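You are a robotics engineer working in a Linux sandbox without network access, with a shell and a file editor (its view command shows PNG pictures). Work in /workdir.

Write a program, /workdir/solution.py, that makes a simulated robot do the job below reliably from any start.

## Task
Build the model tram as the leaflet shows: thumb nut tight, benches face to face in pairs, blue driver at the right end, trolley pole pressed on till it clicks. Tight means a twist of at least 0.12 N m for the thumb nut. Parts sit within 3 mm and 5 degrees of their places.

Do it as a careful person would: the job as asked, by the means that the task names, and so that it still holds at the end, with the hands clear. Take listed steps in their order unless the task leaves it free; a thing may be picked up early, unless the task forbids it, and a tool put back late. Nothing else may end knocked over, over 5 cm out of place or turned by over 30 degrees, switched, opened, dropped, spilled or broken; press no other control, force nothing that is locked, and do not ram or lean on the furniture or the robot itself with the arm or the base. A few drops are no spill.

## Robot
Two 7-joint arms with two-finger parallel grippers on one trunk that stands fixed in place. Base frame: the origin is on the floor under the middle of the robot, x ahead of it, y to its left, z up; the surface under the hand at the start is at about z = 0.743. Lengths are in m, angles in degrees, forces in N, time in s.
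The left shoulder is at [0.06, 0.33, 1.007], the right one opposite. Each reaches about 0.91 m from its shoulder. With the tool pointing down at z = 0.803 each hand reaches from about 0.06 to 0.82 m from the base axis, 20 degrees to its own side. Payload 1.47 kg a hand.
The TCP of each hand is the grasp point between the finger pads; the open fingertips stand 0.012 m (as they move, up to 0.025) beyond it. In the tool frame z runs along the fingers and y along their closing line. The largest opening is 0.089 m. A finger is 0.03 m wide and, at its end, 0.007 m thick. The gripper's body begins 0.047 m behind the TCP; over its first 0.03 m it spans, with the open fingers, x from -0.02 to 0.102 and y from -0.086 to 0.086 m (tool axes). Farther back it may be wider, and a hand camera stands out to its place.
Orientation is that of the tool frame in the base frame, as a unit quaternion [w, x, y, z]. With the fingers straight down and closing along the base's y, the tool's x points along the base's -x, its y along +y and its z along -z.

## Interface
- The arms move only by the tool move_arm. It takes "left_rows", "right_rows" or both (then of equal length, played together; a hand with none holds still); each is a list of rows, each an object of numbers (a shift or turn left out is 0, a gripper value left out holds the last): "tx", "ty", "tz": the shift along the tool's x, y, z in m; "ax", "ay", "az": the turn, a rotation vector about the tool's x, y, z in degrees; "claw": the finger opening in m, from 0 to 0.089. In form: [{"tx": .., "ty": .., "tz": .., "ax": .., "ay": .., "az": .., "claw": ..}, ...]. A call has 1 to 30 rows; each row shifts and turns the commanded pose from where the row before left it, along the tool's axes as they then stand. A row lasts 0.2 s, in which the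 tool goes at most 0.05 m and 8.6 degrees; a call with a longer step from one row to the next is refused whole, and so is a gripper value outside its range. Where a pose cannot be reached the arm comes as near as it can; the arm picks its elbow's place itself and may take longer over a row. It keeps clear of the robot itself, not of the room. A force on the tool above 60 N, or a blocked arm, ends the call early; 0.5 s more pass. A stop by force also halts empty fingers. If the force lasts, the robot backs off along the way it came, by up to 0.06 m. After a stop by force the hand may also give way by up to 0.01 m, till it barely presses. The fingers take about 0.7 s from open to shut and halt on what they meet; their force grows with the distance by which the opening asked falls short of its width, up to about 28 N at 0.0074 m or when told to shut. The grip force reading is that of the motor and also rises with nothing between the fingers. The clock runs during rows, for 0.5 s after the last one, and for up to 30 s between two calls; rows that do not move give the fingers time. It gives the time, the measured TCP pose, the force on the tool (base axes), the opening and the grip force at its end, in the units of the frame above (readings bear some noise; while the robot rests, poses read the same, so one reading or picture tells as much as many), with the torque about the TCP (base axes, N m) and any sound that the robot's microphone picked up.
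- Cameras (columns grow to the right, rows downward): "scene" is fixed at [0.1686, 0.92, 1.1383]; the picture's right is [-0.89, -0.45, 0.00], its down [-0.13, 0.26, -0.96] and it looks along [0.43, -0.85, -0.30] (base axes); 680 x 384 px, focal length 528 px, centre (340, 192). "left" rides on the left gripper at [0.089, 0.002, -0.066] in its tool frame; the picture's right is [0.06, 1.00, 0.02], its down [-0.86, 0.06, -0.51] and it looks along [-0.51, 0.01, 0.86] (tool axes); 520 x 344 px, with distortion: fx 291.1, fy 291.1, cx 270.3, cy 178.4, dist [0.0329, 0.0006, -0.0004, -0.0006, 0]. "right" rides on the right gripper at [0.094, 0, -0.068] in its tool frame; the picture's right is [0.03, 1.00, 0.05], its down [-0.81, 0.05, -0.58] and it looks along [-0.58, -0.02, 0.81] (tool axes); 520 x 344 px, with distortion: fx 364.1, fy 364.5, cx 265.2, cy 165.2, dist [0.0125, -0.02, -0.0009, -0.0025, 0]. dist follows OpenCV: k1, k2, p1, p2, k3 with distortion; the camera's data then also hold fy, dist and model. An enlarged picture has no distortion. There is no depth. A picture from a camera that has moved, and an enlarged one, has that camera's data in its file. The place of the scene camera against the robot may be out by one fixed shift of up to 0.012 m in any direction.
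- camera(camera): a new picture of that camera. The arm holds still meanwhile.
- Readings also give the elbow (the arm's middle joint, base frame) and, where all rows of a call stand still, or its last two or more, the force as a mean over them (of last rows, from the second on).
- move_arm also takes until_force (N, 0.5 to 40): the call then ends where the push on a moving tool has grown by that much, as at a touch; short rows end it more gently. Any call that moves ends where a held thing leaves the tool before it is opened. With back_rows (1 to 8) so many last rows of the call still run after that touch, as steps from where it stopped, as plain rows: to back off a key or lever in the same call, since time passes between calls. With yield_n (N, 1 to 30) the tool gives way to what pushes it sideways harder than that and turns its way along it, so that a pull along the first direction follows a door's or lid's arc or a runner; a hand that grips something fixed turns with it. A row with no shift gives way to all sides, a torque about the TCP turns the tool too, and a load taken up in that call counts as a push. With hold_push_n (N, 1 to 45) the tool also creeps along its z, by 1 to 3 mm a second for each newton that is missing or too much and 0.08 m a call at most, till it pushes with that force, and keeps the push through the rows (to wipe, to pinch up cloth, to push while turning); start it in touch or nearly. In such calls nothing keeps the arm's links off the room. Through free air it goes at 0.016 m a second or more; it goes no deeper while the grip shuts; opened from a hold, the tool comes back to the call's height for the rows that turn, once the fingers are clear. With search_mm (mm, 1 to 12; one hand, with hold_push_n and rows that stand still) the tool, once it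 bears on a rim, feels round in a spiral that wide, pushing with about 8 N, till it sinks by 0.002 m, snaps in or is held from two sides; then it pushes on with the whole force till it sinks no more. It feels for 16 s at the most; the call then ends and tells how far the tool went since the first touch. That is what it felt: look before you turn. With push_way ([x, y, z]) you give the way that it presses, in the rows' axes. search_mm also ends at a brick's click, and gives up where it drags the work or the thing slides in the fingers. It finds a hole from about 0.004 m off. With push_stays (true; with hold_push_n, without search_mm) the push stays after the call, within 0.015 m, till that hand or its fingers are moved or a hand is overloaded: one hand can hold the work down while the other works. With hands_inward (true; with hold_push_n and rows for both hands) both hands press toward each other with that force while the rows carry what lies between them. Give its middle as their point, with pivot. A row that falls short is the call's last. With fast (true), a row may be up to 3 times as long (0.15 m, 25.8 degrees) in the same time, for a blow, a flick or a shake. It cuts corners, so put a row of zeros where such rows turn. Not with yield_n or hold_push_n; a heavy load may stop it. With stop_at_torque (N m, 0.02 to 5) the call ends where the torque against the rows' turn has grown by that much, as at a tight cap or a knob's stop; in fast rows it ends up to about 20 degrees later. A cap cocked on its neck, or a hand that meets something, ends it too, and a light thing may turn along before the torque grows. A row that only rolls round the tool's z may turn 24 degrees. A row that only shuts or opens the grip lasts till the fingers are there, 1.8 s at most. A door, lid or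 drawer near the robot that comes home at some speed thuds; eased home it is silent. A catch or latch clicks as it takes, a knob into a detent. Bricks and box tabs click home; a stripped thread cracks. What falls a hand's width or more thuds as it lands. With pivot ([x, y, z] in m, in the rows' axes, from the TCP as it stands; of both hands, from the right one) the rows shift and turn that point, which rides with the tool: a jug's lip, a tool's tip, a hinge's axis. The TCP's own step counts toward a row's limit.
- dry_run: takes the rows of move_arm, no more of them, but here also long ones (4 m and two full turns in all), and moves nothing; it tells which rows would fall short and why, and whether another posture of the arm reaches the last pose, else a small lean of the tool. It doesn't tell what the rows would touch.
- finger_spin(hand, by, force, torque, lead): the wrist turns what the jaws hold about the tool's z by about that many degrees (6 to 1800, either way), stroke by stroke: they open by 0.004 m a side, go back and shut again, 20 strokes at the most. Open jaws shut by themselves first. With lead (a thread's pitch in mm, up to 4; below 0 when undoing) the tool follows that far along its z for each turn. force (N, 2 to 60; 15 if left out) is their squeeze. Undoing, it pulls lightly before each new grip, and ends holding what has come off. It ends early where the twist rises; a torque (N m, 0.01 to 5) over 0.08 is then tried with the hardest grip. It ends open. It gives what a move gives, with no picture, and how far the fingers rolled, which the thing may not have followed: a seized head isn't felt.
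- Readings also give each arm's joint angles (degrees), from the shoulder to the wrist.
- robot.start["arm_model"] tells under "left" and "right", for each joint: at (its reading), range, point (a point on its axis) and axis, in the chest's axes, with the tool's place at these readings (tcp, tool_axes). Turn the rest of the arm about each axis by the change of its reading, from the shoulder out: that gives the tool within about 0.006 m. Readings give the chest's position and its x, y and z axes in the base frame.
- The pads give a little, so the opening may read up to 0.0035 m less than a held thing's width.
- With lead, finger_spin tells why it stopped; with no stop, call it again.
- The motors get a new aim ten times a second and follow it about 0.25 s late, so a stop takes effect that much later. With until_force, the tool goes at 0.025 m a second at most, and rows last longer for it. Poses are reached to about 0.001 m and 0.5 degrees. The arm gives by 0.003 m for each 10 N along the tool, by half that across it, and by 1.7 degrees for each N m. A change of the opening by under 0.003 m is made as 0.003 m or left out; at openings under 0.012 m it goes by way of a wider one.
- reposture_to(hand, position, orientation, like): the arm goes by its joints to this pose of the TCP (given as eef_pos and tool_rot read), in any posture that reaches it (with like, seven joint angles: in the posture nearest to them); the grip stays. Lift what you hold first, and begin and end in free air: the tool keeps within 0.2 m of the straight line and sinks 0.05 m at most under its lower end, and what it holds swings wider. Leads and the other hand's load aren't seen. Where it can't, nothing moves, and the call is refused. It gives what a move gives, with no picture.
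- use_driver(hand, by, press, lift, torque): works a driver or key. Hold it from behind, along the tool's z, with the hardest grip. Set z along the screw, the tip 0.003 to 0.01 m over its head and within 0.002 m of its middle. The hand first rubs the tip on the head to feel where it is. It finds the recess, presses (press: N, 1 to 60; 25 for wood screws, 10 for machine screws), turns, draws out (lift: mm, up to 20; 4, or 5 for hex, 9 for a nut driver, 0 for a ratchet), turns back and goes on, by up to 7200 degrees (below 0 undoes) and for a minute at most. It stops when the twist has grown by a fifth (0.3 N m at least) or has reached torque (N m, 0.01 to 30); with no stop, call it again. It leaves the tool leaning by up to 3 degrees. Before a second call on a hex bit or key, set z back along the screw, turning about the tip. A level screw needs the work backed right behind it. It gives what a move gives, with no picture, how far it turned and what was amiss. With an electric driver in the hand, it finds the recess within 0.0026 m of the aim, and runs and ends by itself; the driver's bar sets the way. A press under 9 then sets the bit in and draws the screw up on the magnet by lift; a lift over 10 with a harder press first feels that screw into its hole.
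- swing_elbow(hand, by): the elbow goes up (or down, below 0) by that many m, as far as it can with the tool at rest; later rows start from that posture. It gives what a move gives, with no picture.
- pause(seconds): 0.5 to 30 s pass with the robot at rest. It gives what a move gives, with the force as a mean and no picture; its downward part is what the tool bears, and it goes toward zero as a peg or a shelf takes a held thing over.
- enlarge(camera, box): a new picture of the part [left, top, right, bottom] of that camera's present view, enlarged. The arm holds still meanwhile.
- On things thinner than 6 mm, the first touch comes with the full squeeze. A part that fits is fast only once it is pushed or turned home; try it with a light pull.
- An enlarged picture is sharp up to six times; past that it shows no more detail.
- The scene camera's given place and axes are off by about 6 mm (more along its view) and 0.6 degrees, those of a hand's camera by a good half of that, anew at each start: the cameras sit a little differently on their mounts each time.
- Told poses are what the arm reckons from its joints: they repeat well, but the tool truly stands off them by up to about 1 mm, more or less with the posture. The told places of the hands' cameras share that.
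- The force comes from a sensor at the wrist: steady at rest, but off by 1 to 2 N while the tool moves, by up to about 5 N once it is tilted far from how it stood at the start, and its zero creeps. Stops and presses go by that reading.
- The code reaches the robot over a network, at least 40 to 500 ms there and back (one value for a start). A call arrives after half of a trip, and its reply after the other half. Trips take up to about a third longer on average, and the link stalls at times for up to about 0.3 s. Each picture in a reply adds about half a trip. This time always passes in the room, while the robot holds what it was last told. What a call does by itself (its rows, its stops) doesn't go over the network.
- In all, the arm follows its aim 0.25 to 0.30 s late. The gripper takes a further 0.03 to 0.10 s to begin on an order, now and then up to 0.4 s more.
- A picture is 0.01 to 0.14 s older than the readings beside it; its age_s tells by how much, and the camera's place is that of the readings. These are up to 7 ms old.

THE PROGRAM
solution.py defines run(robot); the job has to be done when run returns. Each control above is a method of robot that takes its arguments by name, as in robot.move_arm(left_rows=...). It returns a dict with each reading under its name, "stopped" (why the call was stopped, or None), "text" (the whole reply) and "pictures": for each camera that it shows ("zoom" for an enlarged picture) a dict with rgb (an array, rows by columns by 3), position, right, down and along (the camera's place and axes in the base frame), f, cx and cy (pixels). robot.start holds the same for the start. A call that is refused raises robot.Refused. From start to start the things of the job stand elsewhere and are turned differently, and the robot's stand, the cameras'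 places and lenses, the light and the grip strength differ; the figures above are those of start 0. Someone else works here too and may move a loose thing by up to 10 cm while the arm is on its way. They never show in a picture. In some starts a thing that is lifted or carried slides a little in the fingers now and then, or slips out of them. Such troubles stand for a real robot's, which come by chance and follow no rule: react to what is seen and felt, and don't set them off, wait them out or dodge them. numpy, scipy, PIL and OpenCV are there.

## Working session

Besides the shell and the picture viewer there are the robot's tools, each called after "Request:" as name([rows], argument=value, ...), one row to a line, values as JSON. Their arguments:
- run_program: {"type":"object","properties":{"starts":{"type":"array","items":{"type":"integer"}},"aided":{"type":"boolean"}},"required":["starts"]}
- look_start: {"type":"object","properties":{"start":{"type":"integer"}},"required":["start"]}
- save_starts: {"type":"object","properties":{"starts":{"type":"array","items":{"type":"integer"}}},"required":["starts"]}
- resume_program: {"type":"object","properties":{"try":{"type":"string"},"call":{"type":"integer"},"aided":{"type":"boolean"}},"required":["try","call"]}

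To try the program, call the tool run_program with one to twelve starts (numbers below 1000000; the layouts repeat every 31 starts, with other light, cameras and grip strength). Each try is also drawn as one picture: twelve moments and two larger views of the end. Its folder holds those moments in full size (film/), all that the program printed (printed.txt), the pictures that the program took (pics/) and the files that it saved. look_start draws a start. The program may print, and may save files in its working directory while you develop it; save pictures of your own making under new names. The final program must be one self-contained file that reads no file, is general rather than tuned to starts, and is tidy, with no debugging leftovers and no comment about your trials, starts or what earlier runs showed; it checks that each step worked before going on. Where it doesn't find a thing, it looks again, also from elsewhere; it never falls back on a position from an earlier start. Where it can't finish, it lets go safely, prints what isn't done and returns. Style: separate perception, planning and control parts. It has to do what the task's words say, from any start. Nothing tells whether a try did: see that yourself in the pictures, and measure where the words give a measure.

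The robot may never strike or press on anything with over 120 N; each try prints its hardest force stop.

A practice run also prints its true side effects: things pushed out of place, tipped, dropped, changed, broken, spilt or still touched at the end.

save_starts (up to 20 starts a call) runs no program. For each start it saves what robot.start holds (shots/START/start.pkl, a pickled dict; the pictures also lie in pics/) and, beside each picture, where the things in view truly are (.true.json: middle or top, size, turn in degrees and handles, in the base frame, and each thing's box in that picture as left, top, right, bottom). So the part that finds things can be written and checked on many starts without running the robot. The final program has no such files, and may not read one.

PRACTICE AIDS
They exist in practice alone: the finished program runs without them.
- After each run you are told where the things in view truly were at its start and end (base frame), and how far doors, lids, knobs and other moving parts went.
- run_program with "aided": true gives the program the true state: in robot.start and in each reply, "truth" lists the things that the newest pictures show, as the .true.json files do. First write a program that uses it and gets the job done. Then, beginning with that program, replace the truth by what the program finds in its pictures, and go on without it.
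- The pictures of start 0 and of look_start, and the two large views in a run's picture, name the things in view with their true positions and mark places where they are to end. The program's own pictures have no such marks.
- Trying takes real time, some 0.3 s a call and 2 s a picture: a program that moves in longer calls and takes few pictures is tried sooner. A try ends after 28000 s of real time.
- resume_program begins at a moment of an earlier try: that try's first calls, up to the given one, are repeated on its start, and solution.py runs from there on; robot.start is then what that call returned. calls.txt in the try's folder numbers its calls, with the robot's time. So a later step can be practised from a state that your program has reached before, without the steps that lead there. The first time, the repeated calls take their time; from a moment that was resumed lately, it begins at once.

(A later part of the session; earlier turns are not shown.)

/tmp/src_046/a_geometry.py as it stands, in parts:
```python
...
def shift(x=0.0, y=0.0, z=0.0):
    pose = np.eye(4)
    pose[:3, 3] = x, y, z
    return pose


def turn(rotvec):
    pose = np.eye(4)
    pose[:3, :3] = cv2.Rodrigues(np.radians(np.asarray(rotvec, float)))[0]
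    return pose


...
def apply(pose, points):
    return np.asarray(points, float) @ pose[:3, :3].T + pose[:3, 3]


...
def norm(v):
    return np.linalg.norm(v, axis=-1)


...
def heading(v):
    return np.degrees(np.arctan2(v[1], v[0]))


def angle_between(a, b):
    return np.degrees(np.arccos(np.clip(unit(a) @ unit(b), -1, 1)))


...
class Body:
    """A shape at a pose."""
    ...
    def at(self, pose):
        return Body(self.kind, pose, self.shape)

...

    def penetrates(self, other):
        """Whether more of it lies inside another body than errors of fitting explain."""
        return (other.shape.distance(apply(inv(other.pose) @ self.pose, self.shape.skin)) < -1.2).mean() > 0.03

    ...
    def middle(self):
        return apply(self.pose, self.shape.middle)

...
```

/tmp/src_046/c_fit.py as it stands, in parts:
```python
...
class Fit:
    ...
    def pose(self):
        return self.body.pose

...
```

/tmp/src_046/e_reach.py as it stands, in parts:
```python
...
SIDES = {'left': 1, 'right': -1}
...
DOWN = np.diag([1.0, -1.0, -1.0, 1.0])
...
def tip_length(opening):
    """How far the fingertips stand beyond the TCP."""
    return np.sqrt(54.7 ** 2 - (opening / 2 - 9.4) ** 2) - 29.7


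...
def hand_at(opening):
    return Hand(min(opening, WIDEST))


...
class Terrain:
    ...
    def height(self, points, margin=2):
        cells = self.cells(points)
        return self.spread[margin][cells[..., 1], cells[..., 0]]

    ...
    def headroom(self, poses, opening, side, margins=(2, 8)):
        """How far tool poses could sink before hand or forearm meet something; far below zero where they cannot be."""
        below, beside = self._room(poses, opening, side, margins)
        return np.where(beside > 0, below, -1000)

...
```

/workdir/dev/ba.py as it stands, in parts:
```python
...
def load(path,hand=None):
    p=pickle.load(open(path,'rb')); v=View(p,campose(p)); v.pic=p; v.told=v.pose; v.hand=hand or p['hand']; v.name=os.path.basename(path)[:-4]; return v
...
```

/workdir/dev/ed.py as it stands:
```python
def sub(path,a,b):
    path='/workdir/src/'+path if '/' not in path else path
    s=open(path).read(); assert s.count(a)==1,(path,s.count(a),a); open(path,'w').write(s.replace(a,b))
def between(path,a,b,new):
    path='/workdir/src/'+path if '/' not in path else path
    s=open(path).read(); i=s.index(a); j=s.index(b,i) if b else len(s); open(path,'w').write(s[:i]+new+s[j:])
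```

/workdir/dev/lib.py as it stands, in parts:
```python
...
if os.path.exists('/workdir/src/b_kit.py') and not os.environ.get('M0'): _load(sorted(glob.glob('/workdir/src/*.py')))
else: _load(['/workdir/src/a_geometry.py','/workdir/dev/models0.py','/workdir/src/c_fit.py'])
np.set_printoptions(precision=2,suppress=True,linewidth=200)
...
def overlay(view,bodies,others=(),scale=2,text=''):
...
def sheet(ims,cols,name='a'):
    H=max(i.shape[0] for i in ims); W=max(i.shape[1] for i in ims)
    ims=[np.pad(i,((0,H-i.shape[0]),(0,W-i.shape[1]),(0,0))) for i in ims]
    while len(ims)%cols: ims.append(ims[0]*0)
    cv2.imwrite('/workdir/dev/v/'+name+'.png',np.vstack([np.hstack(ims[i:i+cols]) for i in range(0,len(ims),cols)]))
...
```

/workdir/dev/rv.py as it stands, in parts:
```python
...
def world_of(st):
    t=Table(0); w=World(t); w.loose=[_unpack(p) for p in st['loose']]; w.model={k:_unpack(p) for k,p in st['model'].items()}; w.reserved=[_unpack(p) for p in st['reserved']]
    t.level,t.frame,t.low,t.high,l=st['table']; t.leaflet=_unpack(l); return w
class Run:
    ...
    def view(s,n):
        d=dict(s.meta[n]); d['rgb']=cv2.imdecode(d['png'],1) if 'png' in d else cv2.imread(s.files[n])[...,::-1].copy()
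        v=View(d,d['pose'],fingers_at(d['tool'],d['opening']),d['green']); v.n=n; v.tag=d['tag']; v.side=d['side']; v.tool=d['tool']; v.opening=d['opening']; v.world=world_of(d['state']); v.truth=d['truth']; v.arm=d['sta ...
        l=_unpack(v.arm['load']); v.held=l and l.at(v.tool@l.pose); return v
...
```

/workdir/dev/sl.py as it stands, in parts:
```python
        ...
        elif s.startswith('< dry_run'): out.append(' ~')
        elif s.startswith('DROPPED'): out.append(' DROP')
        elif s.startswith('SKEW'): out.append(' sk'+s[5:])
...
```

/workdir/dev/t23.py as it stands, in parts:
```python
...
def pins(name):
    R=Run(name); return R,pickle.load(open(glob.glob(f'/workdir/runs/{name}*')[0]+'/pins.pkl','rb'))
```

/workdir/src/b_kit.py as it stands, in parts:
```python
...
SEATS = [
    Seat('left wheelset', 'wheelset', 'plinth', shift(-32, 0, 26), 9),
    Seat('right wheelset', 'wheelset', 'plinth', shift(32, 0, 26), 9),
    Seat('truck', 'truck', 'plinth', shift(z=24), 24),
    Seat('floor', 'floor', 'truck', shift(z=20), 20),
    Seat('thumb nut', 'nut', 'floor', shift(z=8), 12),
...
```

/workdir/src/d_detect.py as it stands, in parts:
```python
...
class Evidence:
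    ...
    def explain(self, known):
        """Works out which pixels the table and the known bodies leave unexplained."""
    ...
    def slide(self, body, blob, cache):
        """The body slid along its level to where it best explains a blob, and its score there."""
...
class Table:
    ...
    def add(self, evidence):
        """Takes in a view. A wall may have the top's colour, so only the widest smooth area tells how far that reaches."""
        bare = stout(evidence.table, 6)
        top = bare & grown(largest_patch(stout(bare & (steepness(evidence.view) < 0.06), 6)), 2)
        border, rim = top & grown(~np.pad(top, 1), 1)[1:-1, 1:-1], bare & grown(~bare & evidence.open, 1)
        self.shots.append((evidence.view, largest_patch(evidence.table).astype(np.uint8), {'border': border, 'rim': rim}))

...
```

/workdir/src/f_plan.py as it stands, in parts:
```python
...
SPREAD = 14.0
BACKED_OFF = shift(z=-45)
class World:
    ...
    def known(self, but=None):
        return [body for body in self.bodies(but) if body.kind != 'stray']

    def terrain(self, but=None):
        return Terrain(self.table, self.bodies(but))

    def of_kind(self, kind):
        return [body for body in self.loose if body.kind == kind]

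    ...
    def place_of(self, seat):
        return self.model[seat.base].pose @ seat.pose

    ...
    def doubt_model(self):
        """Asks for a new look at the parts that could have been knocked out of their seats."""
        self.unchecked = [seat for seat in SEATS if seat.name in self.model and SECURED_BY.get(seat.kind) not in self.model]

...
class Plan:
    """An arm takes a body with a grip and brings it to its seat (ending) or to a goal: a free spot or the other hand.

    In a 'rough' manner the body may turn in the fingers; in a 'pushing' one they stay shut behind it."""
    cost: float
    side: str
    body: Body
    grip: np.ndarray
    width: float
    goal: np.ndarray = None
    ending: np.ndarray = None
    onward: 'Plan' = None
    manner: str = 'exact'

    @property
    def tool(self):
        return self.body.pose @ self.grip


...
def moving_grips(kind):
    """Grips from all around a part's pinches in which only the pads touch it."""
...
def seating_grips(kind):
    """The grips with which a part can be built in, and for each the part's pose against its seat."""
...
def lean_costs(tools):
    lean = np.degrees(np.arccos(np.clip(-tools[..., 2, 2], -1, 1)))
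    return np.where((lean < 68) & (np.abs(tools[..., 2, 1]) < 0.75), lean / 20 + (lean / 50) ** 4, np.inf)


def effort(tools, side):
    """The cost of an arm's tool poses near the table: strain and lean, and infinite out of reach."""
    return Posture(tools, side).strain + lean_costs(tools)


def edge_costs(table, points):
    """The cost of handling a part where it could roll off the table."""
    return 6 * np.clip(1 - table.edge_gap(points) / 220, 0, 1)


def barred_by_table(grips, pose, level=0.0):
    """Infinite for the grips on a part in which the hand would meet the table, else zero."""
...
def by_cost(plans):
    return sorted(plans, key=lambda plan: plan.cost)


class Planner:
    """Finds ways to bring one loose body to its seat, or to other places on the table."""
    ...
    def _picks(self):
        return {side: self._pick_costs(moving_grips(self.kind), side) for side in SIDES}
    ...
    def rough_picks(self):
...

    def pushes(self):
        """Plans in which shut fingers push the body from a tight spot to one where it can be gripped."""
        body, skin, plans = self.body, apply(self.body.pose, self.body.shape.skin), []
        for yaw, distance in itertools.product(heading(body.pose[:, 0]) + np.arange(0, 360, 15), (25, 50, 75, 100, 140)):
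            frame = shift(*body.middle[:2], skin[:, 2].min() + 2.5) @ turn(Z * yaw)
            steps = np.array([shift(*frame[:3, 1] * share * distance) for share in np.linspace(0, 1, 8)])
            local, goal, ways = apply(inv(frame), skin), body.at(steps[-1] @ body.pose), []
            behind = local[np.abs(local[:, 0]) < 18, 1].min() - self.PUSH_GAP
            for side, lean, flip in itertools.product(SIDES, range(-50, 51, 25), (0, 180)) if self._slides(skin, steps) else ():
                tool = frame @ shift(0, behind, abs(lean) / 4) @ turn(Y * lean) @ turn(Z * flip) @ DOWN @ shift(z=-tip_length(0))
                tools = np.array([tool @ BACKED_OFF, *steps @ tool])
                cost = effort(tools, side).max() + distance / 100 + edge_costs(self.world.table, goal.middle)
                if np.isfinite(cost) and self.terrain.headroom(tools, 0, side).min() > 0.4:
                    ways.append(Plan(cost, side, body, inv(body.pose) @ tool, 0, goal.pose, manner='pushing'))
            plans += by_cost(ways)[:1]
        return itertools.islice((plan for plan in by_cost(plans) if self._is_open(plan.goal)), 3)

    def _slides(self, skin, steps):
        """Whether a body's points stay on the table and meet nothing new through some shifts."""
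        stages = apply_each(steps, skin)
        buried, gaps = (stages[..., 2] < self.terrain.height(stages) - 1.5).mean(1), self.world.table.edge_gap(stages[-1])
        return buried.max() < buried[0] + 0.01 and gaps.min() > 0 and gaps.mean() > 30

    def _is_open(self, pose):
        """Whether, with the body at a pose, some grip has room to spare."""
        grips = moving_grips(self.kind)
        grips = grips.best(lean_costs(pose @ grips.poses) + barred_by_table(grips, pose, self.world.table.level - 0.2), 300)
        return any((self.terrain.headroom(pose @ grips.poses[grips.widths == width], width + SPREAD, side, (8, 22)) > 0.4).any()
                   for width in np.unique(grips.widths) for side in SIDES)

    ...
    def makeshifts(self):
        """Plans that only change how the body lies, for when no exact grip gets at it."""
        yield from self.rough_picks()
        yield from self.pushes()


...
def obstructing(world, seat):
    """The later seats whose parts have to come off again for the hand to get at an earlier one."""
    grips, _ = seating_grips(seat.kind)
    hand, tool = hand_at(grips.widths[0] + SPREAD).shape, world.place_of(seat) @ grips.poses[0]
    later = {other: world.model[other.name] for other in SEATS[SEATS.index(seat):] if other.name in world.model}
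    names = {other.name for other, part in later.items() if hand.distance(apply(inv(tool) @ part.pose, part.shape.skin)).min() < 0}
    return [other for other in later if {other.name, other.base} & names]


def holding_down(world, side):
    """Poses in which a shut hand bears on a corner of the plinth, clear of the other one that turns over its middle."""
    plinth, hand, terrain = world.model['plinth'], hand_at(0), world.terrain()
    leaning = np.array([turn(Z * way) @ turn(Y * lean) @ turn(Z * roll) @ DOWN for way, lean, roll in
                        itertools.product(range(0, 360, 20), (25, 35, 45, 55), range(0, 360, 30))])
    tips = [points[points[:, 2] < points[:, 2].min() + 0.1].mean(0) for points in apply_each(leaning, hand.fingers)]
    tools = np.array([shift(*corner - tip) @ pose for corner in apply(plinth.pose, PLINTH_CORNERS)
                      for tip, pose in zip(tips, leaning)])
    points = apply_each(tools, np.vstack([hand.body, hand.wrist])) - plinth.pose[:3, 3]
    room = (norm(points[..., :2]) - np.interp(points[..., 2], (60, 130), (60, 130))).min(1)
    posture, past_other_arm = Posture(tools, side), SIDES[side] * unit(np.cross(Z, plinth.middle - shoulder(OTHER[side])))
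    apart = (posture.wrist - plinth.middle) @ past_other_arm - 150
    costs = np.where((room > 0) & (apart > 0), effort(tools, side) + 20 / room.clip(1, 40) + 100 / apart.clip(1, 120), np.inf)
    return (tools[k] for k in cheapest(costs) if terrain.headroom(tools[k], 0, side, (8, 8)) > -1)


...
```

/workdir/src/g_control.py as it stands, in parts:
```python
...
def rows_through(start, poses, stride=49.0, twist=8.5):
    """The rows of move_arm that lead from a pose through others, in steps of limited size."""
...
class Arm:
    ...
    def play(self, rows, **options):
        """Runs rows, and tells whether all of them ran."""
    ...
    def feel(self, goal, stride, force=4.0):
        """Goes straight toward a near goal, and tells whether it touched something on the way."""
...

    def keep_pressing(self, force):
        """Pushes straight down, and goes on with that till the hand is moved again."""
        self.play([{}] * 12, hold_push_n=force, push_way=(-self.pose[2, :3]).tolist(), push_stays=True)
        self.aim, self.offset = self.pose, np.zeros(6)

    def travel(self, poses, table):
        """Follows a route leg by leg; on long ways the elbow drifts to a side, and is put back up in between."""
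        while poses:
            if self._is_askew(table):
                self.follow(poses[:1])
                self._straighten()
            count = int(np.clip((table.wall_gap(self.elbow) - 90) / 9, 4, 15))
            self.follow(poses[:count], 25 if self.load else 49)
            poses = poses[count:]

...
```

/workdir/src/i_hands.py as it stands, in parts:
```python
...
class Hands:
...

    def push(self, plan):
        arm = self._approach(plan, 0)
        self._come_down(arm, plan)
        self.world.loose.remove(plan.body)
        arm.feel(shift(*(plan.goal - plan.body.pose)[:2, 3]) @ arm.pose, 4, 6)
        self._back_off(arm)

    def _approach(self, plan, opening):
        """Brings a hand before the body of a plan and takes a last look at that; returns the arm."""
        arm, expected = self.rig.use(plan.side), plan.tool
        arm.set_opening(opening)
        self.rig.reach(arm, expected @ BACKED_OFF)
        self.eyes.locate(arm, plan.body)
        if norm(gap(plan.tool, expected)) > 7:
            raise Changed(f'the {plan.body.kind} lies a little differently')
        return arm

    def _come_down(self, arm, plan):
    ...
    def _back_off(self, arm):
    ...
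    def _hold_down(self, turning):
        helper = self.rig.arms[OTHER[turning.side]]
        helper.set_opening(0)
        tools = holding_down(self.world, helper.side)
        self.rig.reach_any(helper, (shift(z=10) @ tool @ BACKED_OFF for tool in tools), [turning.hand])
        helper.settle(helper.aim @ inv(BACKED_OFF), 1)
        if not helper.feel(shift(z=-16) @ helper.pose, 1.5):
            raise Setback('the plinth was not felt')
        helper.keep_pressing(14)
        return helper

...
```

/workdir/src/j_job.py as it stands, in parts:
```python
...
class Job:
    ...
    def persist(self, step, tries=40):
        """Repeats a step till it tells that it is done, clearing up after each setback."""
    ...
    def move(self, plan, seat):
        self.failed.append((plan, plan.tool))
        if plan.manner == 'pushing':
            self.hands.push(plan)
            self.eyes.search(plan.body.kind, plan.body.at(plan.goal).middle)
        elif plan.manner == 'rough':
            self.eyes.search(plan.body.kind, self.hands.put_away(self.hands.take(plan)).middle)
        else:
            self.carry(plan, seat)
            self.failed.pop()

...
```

```bash
cd /workdir/dev; cat > /tmp/e.py <<'E'
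from ed import *
between('f_plan.py','''    """The later seats whose parts have''','def holding_down','''    """The later seats whose parts have to come off again before an earlier one can be filled."""
    (grips, _), place = seating_grips(seat.kind), world.place_of(seat)
    hand = Body('hand', place @ grips.poses[0], hand_at(grips.widths[0] + SPREAD).shape)
    raised = Body(seat.kind, shift(z=seat.depth) @ place)
    later = {other: world.model[other.name] for other in SEATS[SEATS.index(seat):] if other.name in world.model}
    names = {other.name for other, part in later.items() if part.penetrates(hand, 0) or part.penetrates(raised, 0)}
    return [other for other in later if {other.name, other.base} & names]


''')
sub('a_geometry.py','def penetrates(self, other):','def penetrates(self, other, share=0.03):')
sub('a_geometry.py','''"""Whether more of it lies inside another body than errors of fitting explain."""''','''"""Whether more than a share of it lies deeper inside another body than errors of fitting explain."""''')
sub('a_geometry.py','< -1.2).mean() > 0.03','< -1.2).mean() > share')
sub('/workdir/dev/sl.py',"        elif s.startswith('DROPPED')","        elif s.startswith(('INSPECTED','SECOND','LOOSEN')): out.append(' {'+s.replace('INSPECTED','I').replace(' []','')+'}')\n        elif s.startswith('DROPPED')")
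E
python3 - < /tmp/e.py; python3 - <<'E'
from rv import *
R=Run('046_start93')
for upto in ('roof',None):
  for s in SEATS[5:]:
    w=world_of(R.meta[max(R.meta)]['state'])
    if upto:
        for t in SEATS[-4:]: del w.model[t.name]
        if s in SEATS[-4:]: continue
    if s.kind=='roof': continue
    del w.model[s.name]; print(s.name,len(obstructing(w,s)),end='; ')
  print()
E
python3 sl.py 046_start104 | cut -c1-300;  python3 sl.py 046_start109 | cut -c1-900 | tail -7; ./lg.sh 046_start104 0 9999 fit | grep -E "PIN|note floor" | tail -3;  ./lg.sh 046_start109 0 9999 fit | grep -E "PIN|note side" | tail -4
```

```text
bench 1 2; bench 2 2; bench 3 2; bench 4 2; driver 1; passenger 1; near side 0; far side 0; right cab 0; left cab 0; 
bench 1 6; bench 2 6; bench 3 6; bench 4 6; driver 5; passenger 5; near side 4; far side 4; right cab 4; left cab 0; right destination box 0; left destination box 0; trolley pole 0; 
046_start104  |194 R:wheel |218 R:wheel-mv0 |235 R:wheel |259 R:truck |280 R:floor DROP lost pin |312 L:floor-PUSH pin
  [347] SETBACK there is no way to get at the floor 1
 pin
  [367] SETBACK there is no way to get at the floor 1
 pin
  [395] END real 804 cpu 128 elbow -0.4729

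 pin- pin |747 R:passe-ROUGH pin |778 L:passe-mv61 pin |819 R:passe |856 L:side |881 L:side DROP lost pin pin
  [933] SETBACK there is no way to get at the side 1
 pin pin
  [971] SETBACK there is no way to get at the side 1
 pin pin
  [1019] END real 2324 cpu 236 elbow -0.4229

[367 586s] PIN floor [596. -169. 740.] 12 (([597., -169., 750.]), ([0. , -0.35, 0.94])) 0.94
[375 605s] note floor [596. -169. 740.] 98 [0. 0. 1.]
[387 628s] PIN floor [596. -169. 740.] 12 (([597., -169., 750.]), ([0. , -0.35, 0.94])) 0.94
[968 1921s] PIN side [675. 51. 756.] 12 (([674., 52., 756.]), ([-0. , 0.95, -0.32])) 0.77
[994 1991s] PIN side [675. 23. 754.] 51 (([675., 51., 756.]), ([-0. , 0.95, -0.32])) 0.8
[994 1991s] note side [675. 51. 756.] 108 [-0. 0.95 -0.32]
[1006 2022s] PIN side [675. 51. 756.] 12 (([674., 52., 756.]), ([-0. , 0.95, -0.32])) 0.77
```

```bash
cd /workdir/dev; sed -i 's/part.penetrates(raised, 0)/raised.penetrates(part, 0)/' ../src/f_plan.py; cat > t40.py <<'E'
from rv import *
ims=[]
for a in sys.argv[1:]:
    name,n=a.split(':'); R=Run(name); n=int(n); w=world_of(R.meta[n]['state']); seat=[s for s in SEATS if s.name not in w.model][0]
    for k in [k for k in R.meta if k<=n][-2:]:
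        v=R.view(k); ims.append(cv2.resize(overlay(v,[b for b in w.known() if b.kind!='leaflet'],scale=1),None,fx=.72,fy=.72,interpolation=cv2.INTER_AREA))
    for b in w.of_kind(seat.kind):
        P=Planner(w,b); g=moving_grips(b.kind); tools=b.pose@g.poses
        ok=np.isfinite(lean_costs(tools)+barred_by_table(g,b.pose,w.table.level-.2))
        print(a,b.kind,b.middle.round(),'rel',apply(inv(w.model['plinth'].pose),b.middle),'lean/table ok',ok.sum(),np.unique(g.widths[ok],return_counts=True),'picks',{s:np.isfinite(c).sum() for s,c in P._picks.items()},'rough',len(P.rough_picks()),'push',len(list(P.pushes())))
        print([(o.kind,o.middle.round()) for o in w.loose if o is not b and norm(o.middle-b.middle)<190])
sheet(ims,4)
E
python3 t40.py 046_start104:387 046_start109:1006
```

```text
046_start104:387 floor [ 596. -169.  740.] rel [-14.34  66.6    3.18] lean/table ok 30 (array([58]), array([30])) picks {'left': np.int64(0), 'right': np.int64(0)} rough 0 push 3
[('passenger', array([ 421., -197.,  756.])), ('cab', array([ 484., -287.,  764.]))]
046_start109:1006 side [675.  51. 756.] rel [ -6.24 -74.24  12.22] lean/table ok 0 (array([], dtype=int64), array([], dtype=int64)) picks {'left': np.int64(0), 'right': np.int64(0)} rough 0 push 0
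[('cab', array([ 714., -127.,  772.]))]
```

View /workdir/dev/v/a.png

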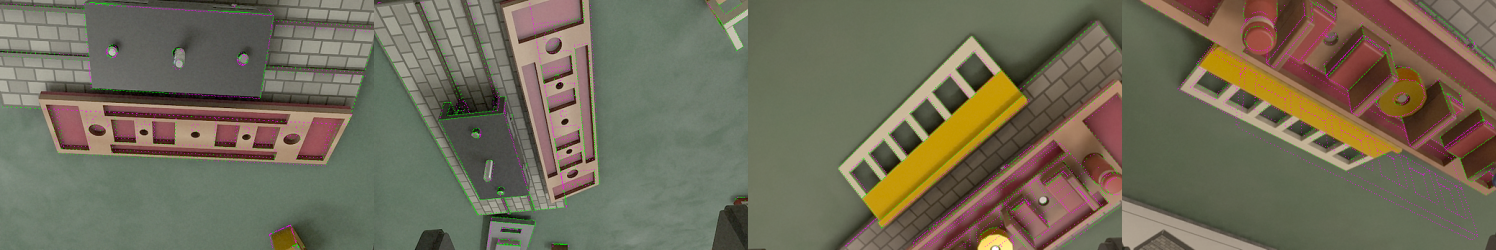

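```bash
cd /workdir/dev; cat > /tmp/e.py <<'E'
from ed import *
between('f_plan.py','    def pushes(self):','    def _slides(self','''    def slides(self, manner):
        """Plans in which shut fingers push or drag the body from a tight spot to one where it can be gripped."""
        body, skin, plans = self.body, apply(self.body.pose, self.body.shape.skin), []
        for yaw, distance in itertools.product(heading(body.pose[:, 0]) + np.arange(0, 360, 15), (25, 50, 75, 100, 140)):
            frame = shift(*body.middle[:2], skin[:, 2].min() + 2.5) @ turn(Z * yaw)
            steps = np.array([shift(*frame[:3, 1] * share * distance) for share in np.linspace(0, 1, 8)])
            local, goal, ways = apply(inv(frame), skin), body.at(steps[-1] @ body.pose), []
            lane = local[np.abs(local[:, 0]) < 18]
            y, z = (lane[:, 1].min() - self.PUSH_GAP, 0) if manner == 'pushing' else (6, lane[np.abs(lane[:, 1] - 6) < 10, 2].max(initial=0) + 2)
            for side, lean, flip in itertools.product(SIDES, range(-50, 51, 25), (0, 180)) if self._can_slide(skin, steps) else ():
                tool = frame @ shift(0, y, z + abs(lean) / 4) @ turn(Y * lean) @ turn(Z * flip) @ DOWN @ shift(z=-tip_length(0))
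                tools = np.array([tool @ BACKED_OFF, *steps @ tool])
                cost = effort(tools, side).max() + distance / 100 + edge_costs(self.world.table, goal.middle)
                if np.isfinite(cost) and self.terrain.headroom(tools, 0, side).min() > 0.4:
                    ways.append(Plan(cost, side, body, inv(body.pose) @ tool, 0, goal.pose, manner=manner))
            plans += by_cost(ways)[:1]
        return itertools.islice((plan for plan in by_cost(plans) if self._is_open(plan.goal)), 3)

''')
sub('f_plan.py','def _slides(self','def _can_slide(self')
sub('f_plan.py','''        """Whether, with the body at a pose, some grip has room to spare."""
        grips = moving_grips(self.kind)
''','''        """Whether, with the body at a pose, it lies on free table or some grip has room to spare."""
        grips = moving_grips(self.kind)
        if self.terrain.height(apply(pose, self.body.shape.skin), 40).max() < self.world.table.level + 1:
            return True
''')
sub('f_plan.py',"        yield from self.pushes()\n","        yield from self.slides('pushing')\n        yield from self.slides('dragging')\n")
sub('f_plan.py',"""    In a 'rough' manner the body may turn in the fingers; in a 'pushing' one they stay shut behind it.""","""    In a 'rough' manner the body may turn in the fingers; 'pushing' or 'dragging', they stay shut behind it or on it.""")
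between('i_hands.py','    def push(self, plan):','    def _approach(','''    def slide(self, plan):
        arm, way = self._approach(plan, 0), shift(*(plan.goal - plan.body.pose)[:2, 3])
        self._come_down(arm, plan)
        self.world.loose.remove(plan.body)
        if plan.manner == 'pushing':
            arm.feel(way @ arm.pose, 4, 6)
        else:
            arm.bear_down(5, [{}] * 4 + rows_through(arm.aim, [way @ arm.aim], 3))
        self._back_off(arm)

''')
between('g_control.py','    def keep_pressing(self','    def travel(self','''    def bear_down(self, force, rows, **options):
        """Runs rows while pushing straight down."""
        self.play(rows, hold_push_n=force, push_way=(-self.pose[2, :3]).tolist(), **options)
        self.aim, self.offset = self.pose, np.zeros(6)

''')
sub('i_hands.py','helper.keep_pressing(14)','helper.bear_down(14, [{}] * 12, push_stays=True)')
sub('j_job.py',"""        if plan.manner == 'pushing':
            self.hands.push(plan)""","""        if plan.manner in ('pushing', 'dragging'):
            self.hands.slide(plan)""")
E
python3 - < /tmp/e.py; cat > t41.py <<'E'
from rv import *
from t26 import show
E
cat > t41.py <<'E'
from rv import *
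def show(p): return p and f"{p.side} {p.body.kind} {p.manner} c{p.cost:.1f} lean {angle_between(p.tool[:3,2],-Z):.0f} by {(p.goal-p.body.pose)[:3,3].round()}"
for name in ('046_start104','046_start109'):
    R=Run(name); pins=[p for p in pickle.load(open(R.dir+'/pins.pkl','rb')) if p[5]]; ns,k,s,sp,kn,r=pins[-1]; w=world_of(R.meta[ns[-1]]['state']); b=w.of_kind(k)[0]; b.pose=r[1]
    for m in ('pushing','dragging'): t=time.time(); print(name,[show(p) for p in Planner(w,b).slides(m)],round(time.time()-t))
E
python3 t41.py; cat > e3.py <<'E'
def experiment(job):
    seat=[s for s in SEATS if s.name not in job.world.model][0]; job.eyes.doubted.add(seat.kind)
    for b in job.world.of_kind(seat.kind): b.examined=False
    job.world.doubt_model()
    job.persist(functools.partial(job.advance,seat))
E
cd ..;  python3 dev/build.py dev/log.py dev/e3.py 046_start104:387
```

```text
046_start104 [] 2
046_start104 ['right floor dragging c2.7 lean 0 by [-86. 111.   0.]', 'right floor dragging c3.3 lean 0 by [-112.   85.    0.]'] 2
046_start109 [] 2
046_start109 [] 3
3208 lines
```

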